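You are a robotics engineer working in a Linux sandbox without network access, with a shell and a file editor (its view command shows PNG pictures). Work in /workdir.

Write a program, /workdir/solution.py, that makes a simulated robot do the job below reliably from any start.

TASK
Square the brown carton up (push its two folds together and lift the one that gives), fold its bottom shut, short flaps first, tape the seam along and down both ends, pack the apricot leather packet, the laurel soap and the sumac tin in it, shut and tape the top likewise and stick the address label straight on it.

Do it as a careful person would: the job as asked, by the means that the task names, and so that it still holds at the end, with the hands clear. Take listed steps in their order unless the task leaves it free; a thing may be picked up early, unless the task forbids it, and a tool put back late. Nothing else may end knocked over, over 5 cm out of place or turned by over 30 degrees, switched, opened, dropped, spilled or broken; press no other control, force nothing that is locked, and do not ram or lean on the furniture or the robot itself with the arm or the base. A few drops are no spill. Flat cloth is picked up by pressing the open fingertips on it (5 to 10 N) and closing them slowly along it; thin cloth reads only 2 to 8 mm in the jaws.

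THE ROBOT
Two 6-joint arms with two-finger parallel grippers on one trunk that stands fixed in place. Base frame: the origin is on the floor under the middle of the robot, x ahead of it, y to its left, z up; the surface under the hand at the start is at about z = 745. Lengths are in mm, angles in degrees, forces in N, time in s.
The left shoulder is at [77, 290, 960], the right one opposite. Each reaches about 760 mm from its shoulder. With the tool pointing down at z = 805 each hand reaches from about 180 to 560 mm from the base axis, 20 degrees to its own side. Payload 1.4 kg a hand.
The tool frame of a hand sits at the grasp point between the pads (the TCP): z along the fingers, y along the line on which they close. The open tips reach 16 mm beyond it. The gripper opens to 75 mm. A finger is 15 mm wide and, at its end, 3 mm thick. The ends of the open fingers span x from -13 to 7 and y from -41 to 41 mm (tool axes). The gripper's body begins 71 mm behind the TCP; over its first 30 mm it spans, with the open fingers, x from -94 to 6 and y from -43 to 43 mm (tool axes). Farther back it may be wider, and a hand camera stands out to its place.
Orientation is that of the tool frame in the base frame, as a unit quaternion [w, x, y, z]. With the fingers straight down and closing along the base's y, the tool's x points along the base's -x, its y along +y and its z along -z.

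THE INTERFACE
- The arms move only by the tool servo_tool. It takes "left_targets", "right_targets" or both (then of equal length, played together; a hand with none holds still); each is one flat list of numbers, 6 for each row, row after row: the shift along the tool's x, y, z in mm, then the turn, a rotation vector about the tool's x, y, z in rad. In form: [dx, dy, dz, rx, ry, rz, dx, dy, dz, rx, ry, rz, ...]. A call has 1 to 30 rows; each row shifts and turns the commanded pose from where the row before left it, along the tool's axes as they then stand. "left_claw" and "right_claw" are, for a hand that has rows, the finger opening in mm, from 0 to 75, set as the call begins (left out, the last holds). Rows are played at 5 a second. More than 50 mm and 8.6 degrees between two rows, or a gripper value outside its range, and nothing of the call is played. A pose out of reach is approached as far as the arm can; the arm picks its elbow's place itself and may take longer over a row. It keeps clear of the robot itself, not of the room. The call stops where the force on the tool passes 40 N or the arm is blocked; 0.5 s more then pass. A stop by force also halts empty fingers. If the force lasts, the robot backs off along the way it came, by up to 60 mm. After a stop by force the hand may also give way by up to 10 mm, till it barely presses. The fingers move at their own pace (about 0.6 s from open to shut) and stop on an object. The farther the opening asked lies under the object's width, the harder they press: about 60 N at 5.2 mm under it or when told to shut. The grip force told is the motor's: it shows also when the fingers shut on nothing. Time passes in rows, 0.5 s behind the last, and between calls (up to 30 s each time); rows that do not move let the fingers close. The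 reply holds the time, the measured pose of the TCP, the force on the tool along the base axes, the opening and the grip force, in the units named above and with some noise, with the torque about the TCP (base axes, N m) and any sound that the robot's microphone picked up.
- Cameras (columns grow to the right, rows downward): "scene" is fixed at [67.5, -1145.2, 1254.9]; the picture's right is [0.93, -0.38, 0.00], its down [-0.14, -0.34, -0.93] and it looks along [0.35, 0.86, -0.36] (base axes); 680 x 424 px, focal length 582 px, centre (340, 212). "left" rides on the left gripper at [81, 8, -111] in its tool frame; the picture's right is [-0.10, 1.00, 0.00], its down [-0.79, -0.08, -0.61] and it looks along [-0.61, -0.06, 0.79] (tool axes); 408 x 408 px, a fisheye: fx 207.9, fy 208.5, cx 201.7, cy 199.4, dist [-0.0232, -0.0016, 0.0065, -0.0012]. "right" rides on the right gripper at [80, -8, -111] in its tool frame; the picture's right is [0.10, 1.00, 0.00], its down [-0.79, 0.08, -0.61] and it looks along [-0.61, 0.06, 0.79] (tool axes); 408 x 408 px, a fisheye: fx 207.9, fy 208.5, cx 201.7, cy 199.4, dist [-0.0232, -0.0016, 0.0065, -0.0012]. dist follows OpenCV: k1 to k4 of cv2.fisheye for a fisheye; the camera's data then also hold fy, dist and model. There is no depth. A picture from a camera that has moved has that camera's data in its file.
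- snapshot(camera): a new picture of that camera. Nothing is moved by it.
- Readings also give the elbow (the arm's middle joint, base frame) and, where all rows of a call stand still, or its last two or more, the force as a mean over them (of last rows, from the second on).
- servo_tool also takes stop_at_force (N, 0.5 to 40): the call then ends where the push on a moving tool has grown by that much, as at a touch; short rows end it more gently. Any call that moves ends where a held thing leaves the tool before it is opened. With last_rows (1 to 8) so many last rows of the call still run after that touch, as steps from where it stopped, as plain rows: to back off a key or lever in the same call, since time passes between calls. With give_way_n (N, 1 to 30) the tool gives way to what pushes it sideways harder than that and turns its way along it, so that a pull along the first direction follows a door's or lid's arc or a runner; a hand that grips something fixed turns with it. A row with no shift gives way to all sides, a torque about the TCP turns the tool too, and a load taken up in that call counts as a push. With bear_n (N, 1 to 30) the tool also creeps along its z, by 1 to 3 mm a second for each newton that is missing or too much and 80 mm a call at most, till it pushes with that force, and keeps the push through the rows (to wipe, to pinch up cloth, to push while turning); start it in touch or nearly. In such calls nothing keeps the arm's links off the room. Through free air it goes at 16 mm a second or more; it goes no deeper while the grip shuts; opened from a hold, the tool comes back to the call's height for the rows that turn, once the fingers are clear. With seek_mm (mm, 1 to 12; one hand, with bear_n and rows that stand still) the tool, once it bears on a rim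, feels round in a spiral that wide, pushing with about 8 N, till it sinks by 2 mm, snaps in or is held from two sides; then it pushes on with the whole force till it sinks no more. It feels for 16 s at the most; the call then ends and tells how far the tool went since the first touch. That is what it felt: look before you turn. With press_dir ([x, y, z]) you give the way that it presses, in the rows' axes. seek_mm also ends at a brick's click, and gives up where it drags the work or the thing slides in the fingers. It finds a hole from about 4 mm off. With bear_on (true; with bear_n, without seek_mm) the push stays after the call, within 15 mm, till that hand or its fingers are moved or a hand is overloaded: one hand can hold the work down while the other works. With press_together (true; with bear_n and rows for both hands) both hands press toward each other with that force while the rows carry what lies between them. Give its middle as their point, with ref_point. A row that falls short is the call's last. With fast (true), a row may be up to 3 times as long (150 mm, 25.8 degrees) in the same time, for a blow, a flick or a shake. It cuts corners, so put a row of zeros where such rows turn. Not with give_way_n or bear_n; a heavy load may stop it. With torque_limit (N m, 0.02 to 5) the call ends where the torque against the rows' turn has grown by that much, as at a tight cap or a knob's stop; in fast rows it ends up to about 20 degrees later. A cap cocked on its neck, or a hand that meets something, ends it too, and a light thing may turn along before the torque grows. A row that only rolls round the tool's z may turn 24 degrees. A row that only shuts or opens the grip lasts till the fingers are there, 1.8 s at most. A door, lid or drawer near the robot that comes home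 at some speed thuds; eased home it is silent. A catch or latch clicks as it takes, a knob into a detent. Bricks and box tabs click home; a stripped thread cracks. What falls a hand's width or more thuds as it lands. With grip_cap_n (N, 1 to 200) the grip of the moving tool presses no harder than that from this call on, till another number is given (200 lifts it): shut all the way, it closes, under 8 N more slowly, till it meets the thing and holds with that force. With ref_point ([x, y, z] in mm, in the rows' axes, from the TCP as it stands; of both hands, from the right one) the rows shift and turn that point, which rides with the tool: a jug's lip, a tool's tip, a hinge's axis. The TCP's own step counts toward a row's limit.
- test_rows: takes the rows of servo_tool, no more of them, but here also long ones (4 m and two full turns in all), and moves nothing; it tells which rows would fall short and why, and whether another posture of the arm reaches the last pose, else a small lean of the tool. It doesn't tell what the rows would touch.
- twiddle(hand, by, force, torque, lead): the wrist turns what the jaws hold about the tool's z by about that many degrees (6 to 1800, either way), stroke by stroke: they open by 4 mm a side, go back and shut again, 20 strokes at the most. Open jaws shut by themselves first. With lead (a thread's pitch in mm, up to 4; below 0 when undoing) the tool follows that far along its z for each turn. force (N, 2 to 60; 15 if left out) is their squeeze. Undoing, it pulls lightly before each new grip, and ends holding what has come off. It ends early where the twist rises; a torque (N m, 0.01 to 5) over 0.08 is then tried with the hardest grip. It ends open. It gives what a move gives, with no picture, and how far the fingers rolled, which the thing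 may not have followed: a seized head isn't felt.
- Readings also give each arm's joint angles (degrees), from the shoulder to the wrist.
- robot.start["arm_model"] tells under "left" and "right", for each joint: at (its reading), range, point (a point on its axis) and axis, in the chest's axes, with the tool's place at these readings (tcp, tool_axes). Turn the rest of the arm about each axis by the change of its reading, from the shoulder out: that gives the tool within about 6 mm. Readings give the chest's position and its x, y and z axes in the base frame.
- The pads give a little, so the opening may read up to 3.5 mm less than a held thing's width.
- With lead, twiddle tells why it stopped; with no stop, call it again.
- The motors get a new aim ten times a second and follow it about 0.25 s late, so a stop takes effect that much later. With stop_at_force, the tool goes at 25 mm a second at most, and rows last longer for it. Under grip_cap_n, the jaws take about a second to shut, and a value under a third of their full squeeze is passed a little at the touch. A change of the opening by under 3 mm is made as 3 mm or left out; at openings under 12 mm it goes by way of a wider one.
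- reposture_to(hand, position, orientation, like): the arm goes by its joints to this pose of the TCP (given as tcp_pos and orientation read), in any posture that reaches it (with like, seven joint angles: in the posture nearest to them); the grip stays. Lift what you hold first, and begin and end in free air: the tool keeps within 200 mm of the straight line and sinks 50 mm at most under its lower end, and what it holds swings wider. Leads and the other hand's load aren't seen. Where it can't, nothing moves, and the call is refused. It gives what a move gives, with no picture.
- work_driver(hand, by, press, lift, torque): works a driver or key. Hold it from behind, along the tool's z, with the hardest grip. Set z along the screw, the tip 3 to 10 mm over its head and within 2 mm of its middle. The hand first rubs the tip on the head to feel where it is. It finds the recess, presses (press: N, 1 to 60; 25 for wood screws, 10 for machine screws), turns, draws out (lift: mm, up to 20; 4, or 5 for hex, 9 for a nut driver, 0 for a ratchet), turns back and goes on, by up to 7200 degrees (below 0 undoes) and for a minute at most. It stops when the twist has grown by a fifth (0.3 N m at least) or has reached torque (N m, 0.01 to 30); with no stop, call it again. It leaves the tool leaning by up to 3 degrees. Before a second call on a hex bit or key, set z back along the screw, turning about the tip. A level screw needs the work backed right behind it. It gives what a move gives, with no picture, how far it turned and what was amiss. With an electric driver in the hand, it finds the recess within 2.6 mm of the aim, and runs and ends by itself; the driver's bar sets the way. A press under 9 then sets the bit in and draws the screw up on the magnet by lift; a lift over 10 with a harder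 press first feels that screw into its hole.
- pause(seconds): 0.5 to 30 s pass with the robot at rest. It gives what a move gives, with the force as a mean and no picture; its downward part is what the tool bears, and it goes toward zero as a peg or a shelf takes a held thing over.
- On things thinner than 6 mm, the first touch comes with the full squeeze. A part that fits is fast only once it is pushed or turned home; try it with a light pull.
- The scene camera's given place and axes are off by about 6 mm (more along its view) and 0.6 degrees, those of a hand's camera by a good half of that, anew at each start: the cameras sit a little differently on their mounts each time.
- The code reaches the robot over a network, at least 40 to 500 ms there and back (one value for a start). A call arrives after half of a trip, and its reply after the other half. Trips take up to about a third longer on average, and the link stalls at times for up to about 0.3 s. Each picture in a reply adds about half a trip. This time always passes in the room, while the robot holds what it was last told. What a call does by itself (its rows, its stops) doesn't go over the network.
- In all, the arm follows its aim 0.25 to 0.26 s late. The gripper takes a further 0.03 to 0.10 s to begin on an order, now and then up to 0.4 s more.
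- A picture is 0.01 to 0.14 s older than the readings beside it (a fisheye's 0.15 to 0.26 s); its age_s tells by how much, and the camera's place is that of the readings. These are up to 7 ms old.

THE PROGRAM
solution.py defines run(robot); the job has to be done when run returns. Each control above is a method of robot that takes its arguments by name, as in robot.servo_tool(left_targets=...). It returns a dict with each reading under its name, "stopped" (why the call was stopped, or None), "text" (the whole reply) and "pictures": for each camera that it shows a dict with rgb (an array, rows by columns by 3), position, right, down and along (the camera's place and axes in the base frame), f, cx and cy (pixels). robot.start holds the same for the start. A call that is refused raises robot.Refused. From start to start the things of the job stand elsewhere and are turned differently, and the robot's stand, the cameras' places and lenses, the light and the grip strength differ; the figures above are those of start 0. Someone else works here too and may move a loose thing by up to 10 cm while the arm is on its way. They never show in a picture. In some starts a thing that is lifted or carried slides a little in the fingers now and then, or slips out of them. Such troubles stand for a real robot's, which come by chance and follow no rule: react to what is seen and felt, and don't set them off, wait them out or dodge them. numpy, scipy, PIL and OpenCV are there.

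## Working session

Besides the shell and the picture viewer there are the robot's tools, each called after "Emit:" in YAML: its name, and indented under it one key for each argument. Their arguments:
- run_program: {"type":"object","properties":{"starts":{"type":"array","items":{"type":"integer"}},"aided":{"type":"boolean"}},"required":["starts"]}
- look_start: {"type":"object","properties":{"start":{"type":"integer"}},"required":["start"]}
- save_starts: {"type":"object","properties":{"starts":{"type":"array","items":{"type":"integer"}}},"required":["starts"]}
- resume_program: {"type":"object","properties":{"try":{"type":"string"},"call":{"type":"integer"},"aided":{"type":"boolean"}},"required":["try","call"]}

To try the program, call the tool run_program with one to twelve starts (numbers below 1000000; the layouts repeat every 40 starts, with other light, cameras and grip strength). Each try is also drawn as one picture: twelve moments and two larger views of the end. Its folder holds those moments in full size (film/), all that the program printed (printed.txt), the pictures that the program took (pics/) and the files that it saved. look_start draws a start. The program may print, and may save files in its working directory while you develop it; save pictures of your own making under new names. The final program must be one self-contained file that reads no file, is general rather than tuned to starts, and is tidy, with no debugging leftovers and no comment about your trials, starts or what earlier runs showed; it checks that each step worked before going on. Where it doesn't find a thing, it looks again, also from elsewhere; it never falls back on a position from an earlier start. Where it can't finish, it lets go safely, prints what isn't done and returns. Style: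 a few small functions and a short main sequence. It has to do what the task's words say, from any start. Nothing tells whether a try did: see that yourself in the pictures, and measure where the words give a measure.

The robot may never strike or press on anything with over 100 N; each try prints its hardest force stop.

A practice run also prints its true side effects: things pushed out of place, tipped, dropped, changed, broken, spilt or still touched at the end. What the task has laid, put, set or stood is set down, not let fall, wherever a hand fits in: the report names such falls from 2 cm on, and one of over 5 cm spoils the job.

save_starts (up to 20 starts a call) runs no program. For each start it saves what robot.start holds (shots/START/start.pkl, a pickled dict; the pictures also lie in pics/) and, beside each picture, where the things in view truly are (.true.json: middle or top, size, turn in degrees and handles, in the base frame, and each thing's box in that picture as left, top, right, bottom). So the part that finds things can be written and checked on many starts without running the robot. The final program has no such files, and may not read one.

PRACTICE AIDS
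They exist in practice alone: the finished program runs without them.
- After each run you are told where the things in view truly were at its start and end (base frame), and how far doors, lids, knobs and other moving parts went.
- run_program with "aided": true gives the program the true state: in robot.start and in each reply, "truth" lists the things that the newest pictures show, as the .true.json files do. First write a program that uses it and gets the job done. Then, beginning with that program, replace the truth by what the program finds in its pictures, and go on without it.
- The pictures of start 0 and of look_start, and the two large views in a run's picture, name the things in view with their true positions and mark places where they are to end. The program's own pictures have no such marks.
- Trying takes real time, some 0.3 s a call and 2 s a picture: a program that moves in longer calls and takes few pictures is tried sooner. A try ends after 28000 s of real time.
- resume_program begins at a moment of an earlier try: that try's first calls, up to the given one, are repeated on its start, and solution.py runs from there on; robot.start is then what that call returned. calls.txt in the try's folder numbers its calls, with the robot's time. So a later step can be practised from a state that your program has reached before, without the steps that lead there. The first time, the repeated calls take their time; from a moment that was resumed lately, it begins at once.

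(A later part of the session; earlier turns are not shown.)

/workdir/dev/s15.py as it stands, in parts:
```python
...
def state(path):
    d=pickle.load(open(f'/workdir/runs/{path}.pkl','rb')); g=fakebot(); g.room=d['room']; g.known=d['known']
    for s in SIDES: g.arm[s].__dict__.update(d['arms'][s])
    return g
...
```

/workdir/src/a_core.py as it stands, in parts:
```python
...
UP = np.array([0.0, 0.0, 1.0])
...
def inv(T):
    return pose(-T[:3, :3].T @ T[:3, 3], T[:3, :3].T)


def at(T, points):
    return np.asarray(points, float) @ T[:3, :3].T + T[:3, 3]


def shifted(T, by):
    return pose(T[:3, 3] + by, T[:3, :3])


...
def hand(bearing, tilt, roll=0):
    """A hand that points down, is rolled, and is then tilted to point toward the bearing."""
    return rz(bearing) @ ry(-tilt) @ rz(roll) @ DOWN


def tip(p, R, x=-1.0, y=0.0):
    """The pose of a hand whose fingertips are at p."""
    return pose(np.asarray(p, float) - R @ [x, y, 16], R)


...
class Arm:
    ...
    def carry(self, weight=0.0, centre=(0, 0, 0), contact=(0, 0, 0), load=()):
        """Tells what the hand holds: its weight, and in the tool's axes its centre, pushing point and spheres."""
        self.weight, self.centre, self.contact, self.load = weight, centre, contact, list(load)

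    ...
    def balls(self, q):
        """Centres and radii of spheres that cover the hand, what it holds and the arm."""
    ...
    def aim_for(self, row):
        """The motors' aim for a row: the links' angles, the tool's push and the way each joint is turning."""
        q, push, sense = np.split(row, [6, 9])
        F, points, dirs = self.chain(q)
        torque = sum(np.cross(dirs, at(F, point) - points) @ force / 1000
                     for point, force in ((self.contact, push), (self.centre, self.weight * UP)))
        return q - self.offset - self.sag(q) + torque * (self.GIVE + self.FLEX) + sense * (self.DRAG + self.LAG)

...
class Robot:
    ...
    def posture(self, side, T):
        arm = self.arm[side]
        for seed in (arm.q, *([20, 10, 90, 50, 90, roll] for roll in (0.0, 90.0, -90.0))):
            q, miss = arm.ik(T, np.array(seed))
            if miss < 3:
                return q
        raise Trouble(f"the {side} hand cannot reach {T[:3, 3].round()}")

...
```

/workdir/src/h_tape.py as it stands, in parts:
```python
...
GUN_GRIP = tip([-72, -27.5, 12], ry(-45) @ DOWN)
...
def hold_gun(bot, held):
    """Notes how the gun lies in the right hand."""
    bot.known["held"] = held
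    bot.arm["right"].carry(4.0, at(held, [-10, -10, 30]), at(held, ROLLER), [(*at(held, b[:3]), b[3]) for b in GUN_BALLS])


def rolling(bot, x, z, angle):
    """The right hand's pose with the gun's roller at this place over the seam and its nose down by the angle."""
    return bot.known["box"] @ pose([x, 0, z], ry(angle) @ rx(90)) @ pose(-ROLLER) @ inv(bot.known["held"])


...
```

View /workdir/v/a.png

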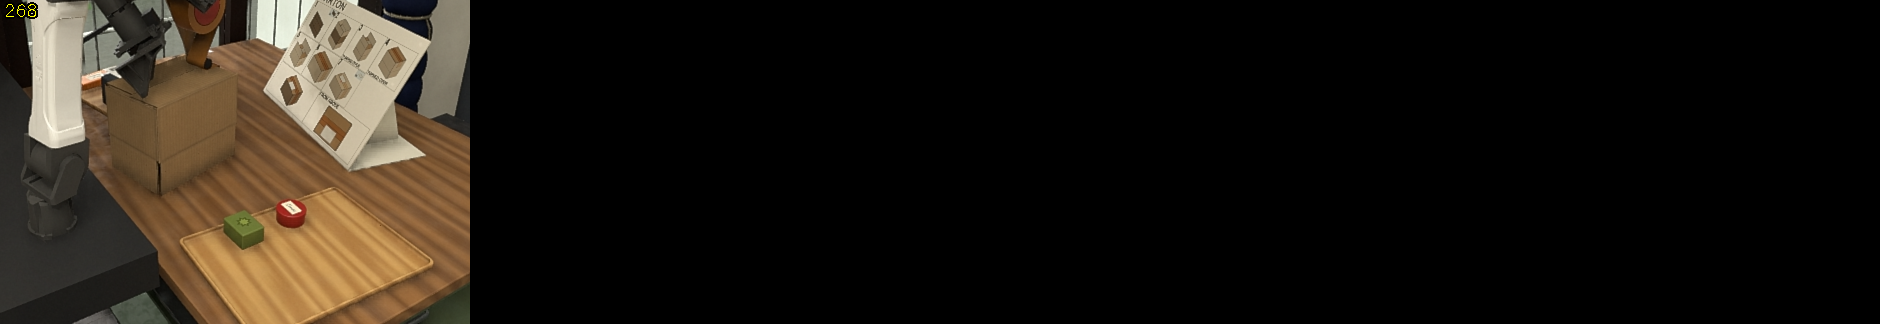

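```bash
cd /workdir/dev; cat > s17.py <<'E'
from s15 import *
g=state('067_start14/ck_take_gun'); L,R=g.arm['left'],g.arm['right']; hold_gun(g,inv(GUN_GRIP)); B=g.known['box']
NAMES=['cam','stalk','stalk']+['cyl']*3+['body']*6+['fing']*12
def closest(ql,qr):
    w=R.load; R.load=[]; a,ra=L.balls(ql); b,rb=R.balls(qr); R.load=w
    d=np.linalg.norm(a[0][:,None]-b[0],axis=-1)-ra[:,None]-rb; i,j=np.unravel_index(d.argmin(),d.shape); N=NAMES+['j5']+[f'fore{k}' for k in range(7)]+['up']*4
    return f'{d.min():.0f} {N[i]}-{N[j]}'
def aim(a,T,push):
    q=g.posture(a.side,T); return a.aim_for(np.r_[q,push,np.zeros(6)])+a.offset
L.carry(contact=(4,0,16)); L.width=75
for x,bear,tilt in ((-72,-50,31),(-85,-50,31),(-85,-35,33),(-85,-62,33)):
  T=tip(at(B,[x,0,60]),B[:3,:3]@hand(bear,tilt),x=4); print(x,bear,tilt)
  for p,f in (((100,81,61),0),((98,71,60),-8),((98,71,66),-8),((78,71,60),-9)):
    qr=aim(R,rolling(g,*p),f*UP)
    print('  ',p,[closest(aim(L,shifted(T,B[:3,:3]@d),k*UP),qr) for d,k in (([0,0,0],-22),([0,0,0],0),([-10,10,15],0),([0,0,25],0))])
E
python3 s17.py
```

```text
-72 -50 31
   (100, 81, 61) ['103 fore0-fing', '52 j5-body', '62 j5-body', '46 j5-body']
   (98, 71, 60) ['71 j5-fing', '36 body-fing', '36 j5-cam', '20 j5-cam']
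   (98, 71, 66) ['95 j5-fing', '58 body-fing', '60 body-fing', '43 body-fing']
   (78, 71, 60) ['53 j5-fing', '16 body-fing', '17 body-fing', '2 body-fing']
-85 -50 31
   (100, 81, 61) ['112 fore0-fing', '64 j5-body', '74 j5-body', '58 j5-cam']
   (98, 71, 60) ['82 j5-fing', '44 body-fing', '47 j5-cam', '30 body-fing']
   (98, 71, 66) ['106 j5-fing', '67 body-fing', '70 body-fing', '53 body-fing']
   (78, 71, 60) ['63 j5-fing', '26 body-fing', '29 body-fing', '13 body-fing']
-85 -35 33
   (100, 81, 61) ['118 fore0-fing', '76 j5-body', '85 j5-cam', '70 j5-cam']
   (98, 71, 60) ['94 j5-body', '51 body-fing', '55 body-fing', '38 body-fing']
   (98, 71, 66) ['118 j5-fing', '73 body-fing', '76 body-fing', '60 body-fing']
   (78, 71, 60) ['74 j5-fing', '30 body-fing', '35 body-fing', '20 body-fing']
-85 -62 33
   (100, 81, 61) ['120 fore0-fing', '64 j5-body', '73 j5-cam', '57 j5-cam']
   (98, 71, 60) ['83 j5-fing', '44 j5-cam', '44 j5-cam', '28 j5-cam']
   (98, 71, 66) ['106 j5-fing', '68 body-fing', '71 body-fing', '54 body-fing']
   (78, 71, 60) ['65 j5-fing', '28 body-fing', '29 j5-cam', '12 j5-cam']
```

```bash
cd /workdir; wc -l src/*.py dev/devkit.py
```

```text
  581 src/a_core.py
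  178 src/c_vision.py
   70 src/d_survey.py
   44 src/e_carton.py
  161 src/f_square.py
  149 src/g_fold.py
  211 src/h_tape.py
  119 dev/devkit.py
 1513 total
```

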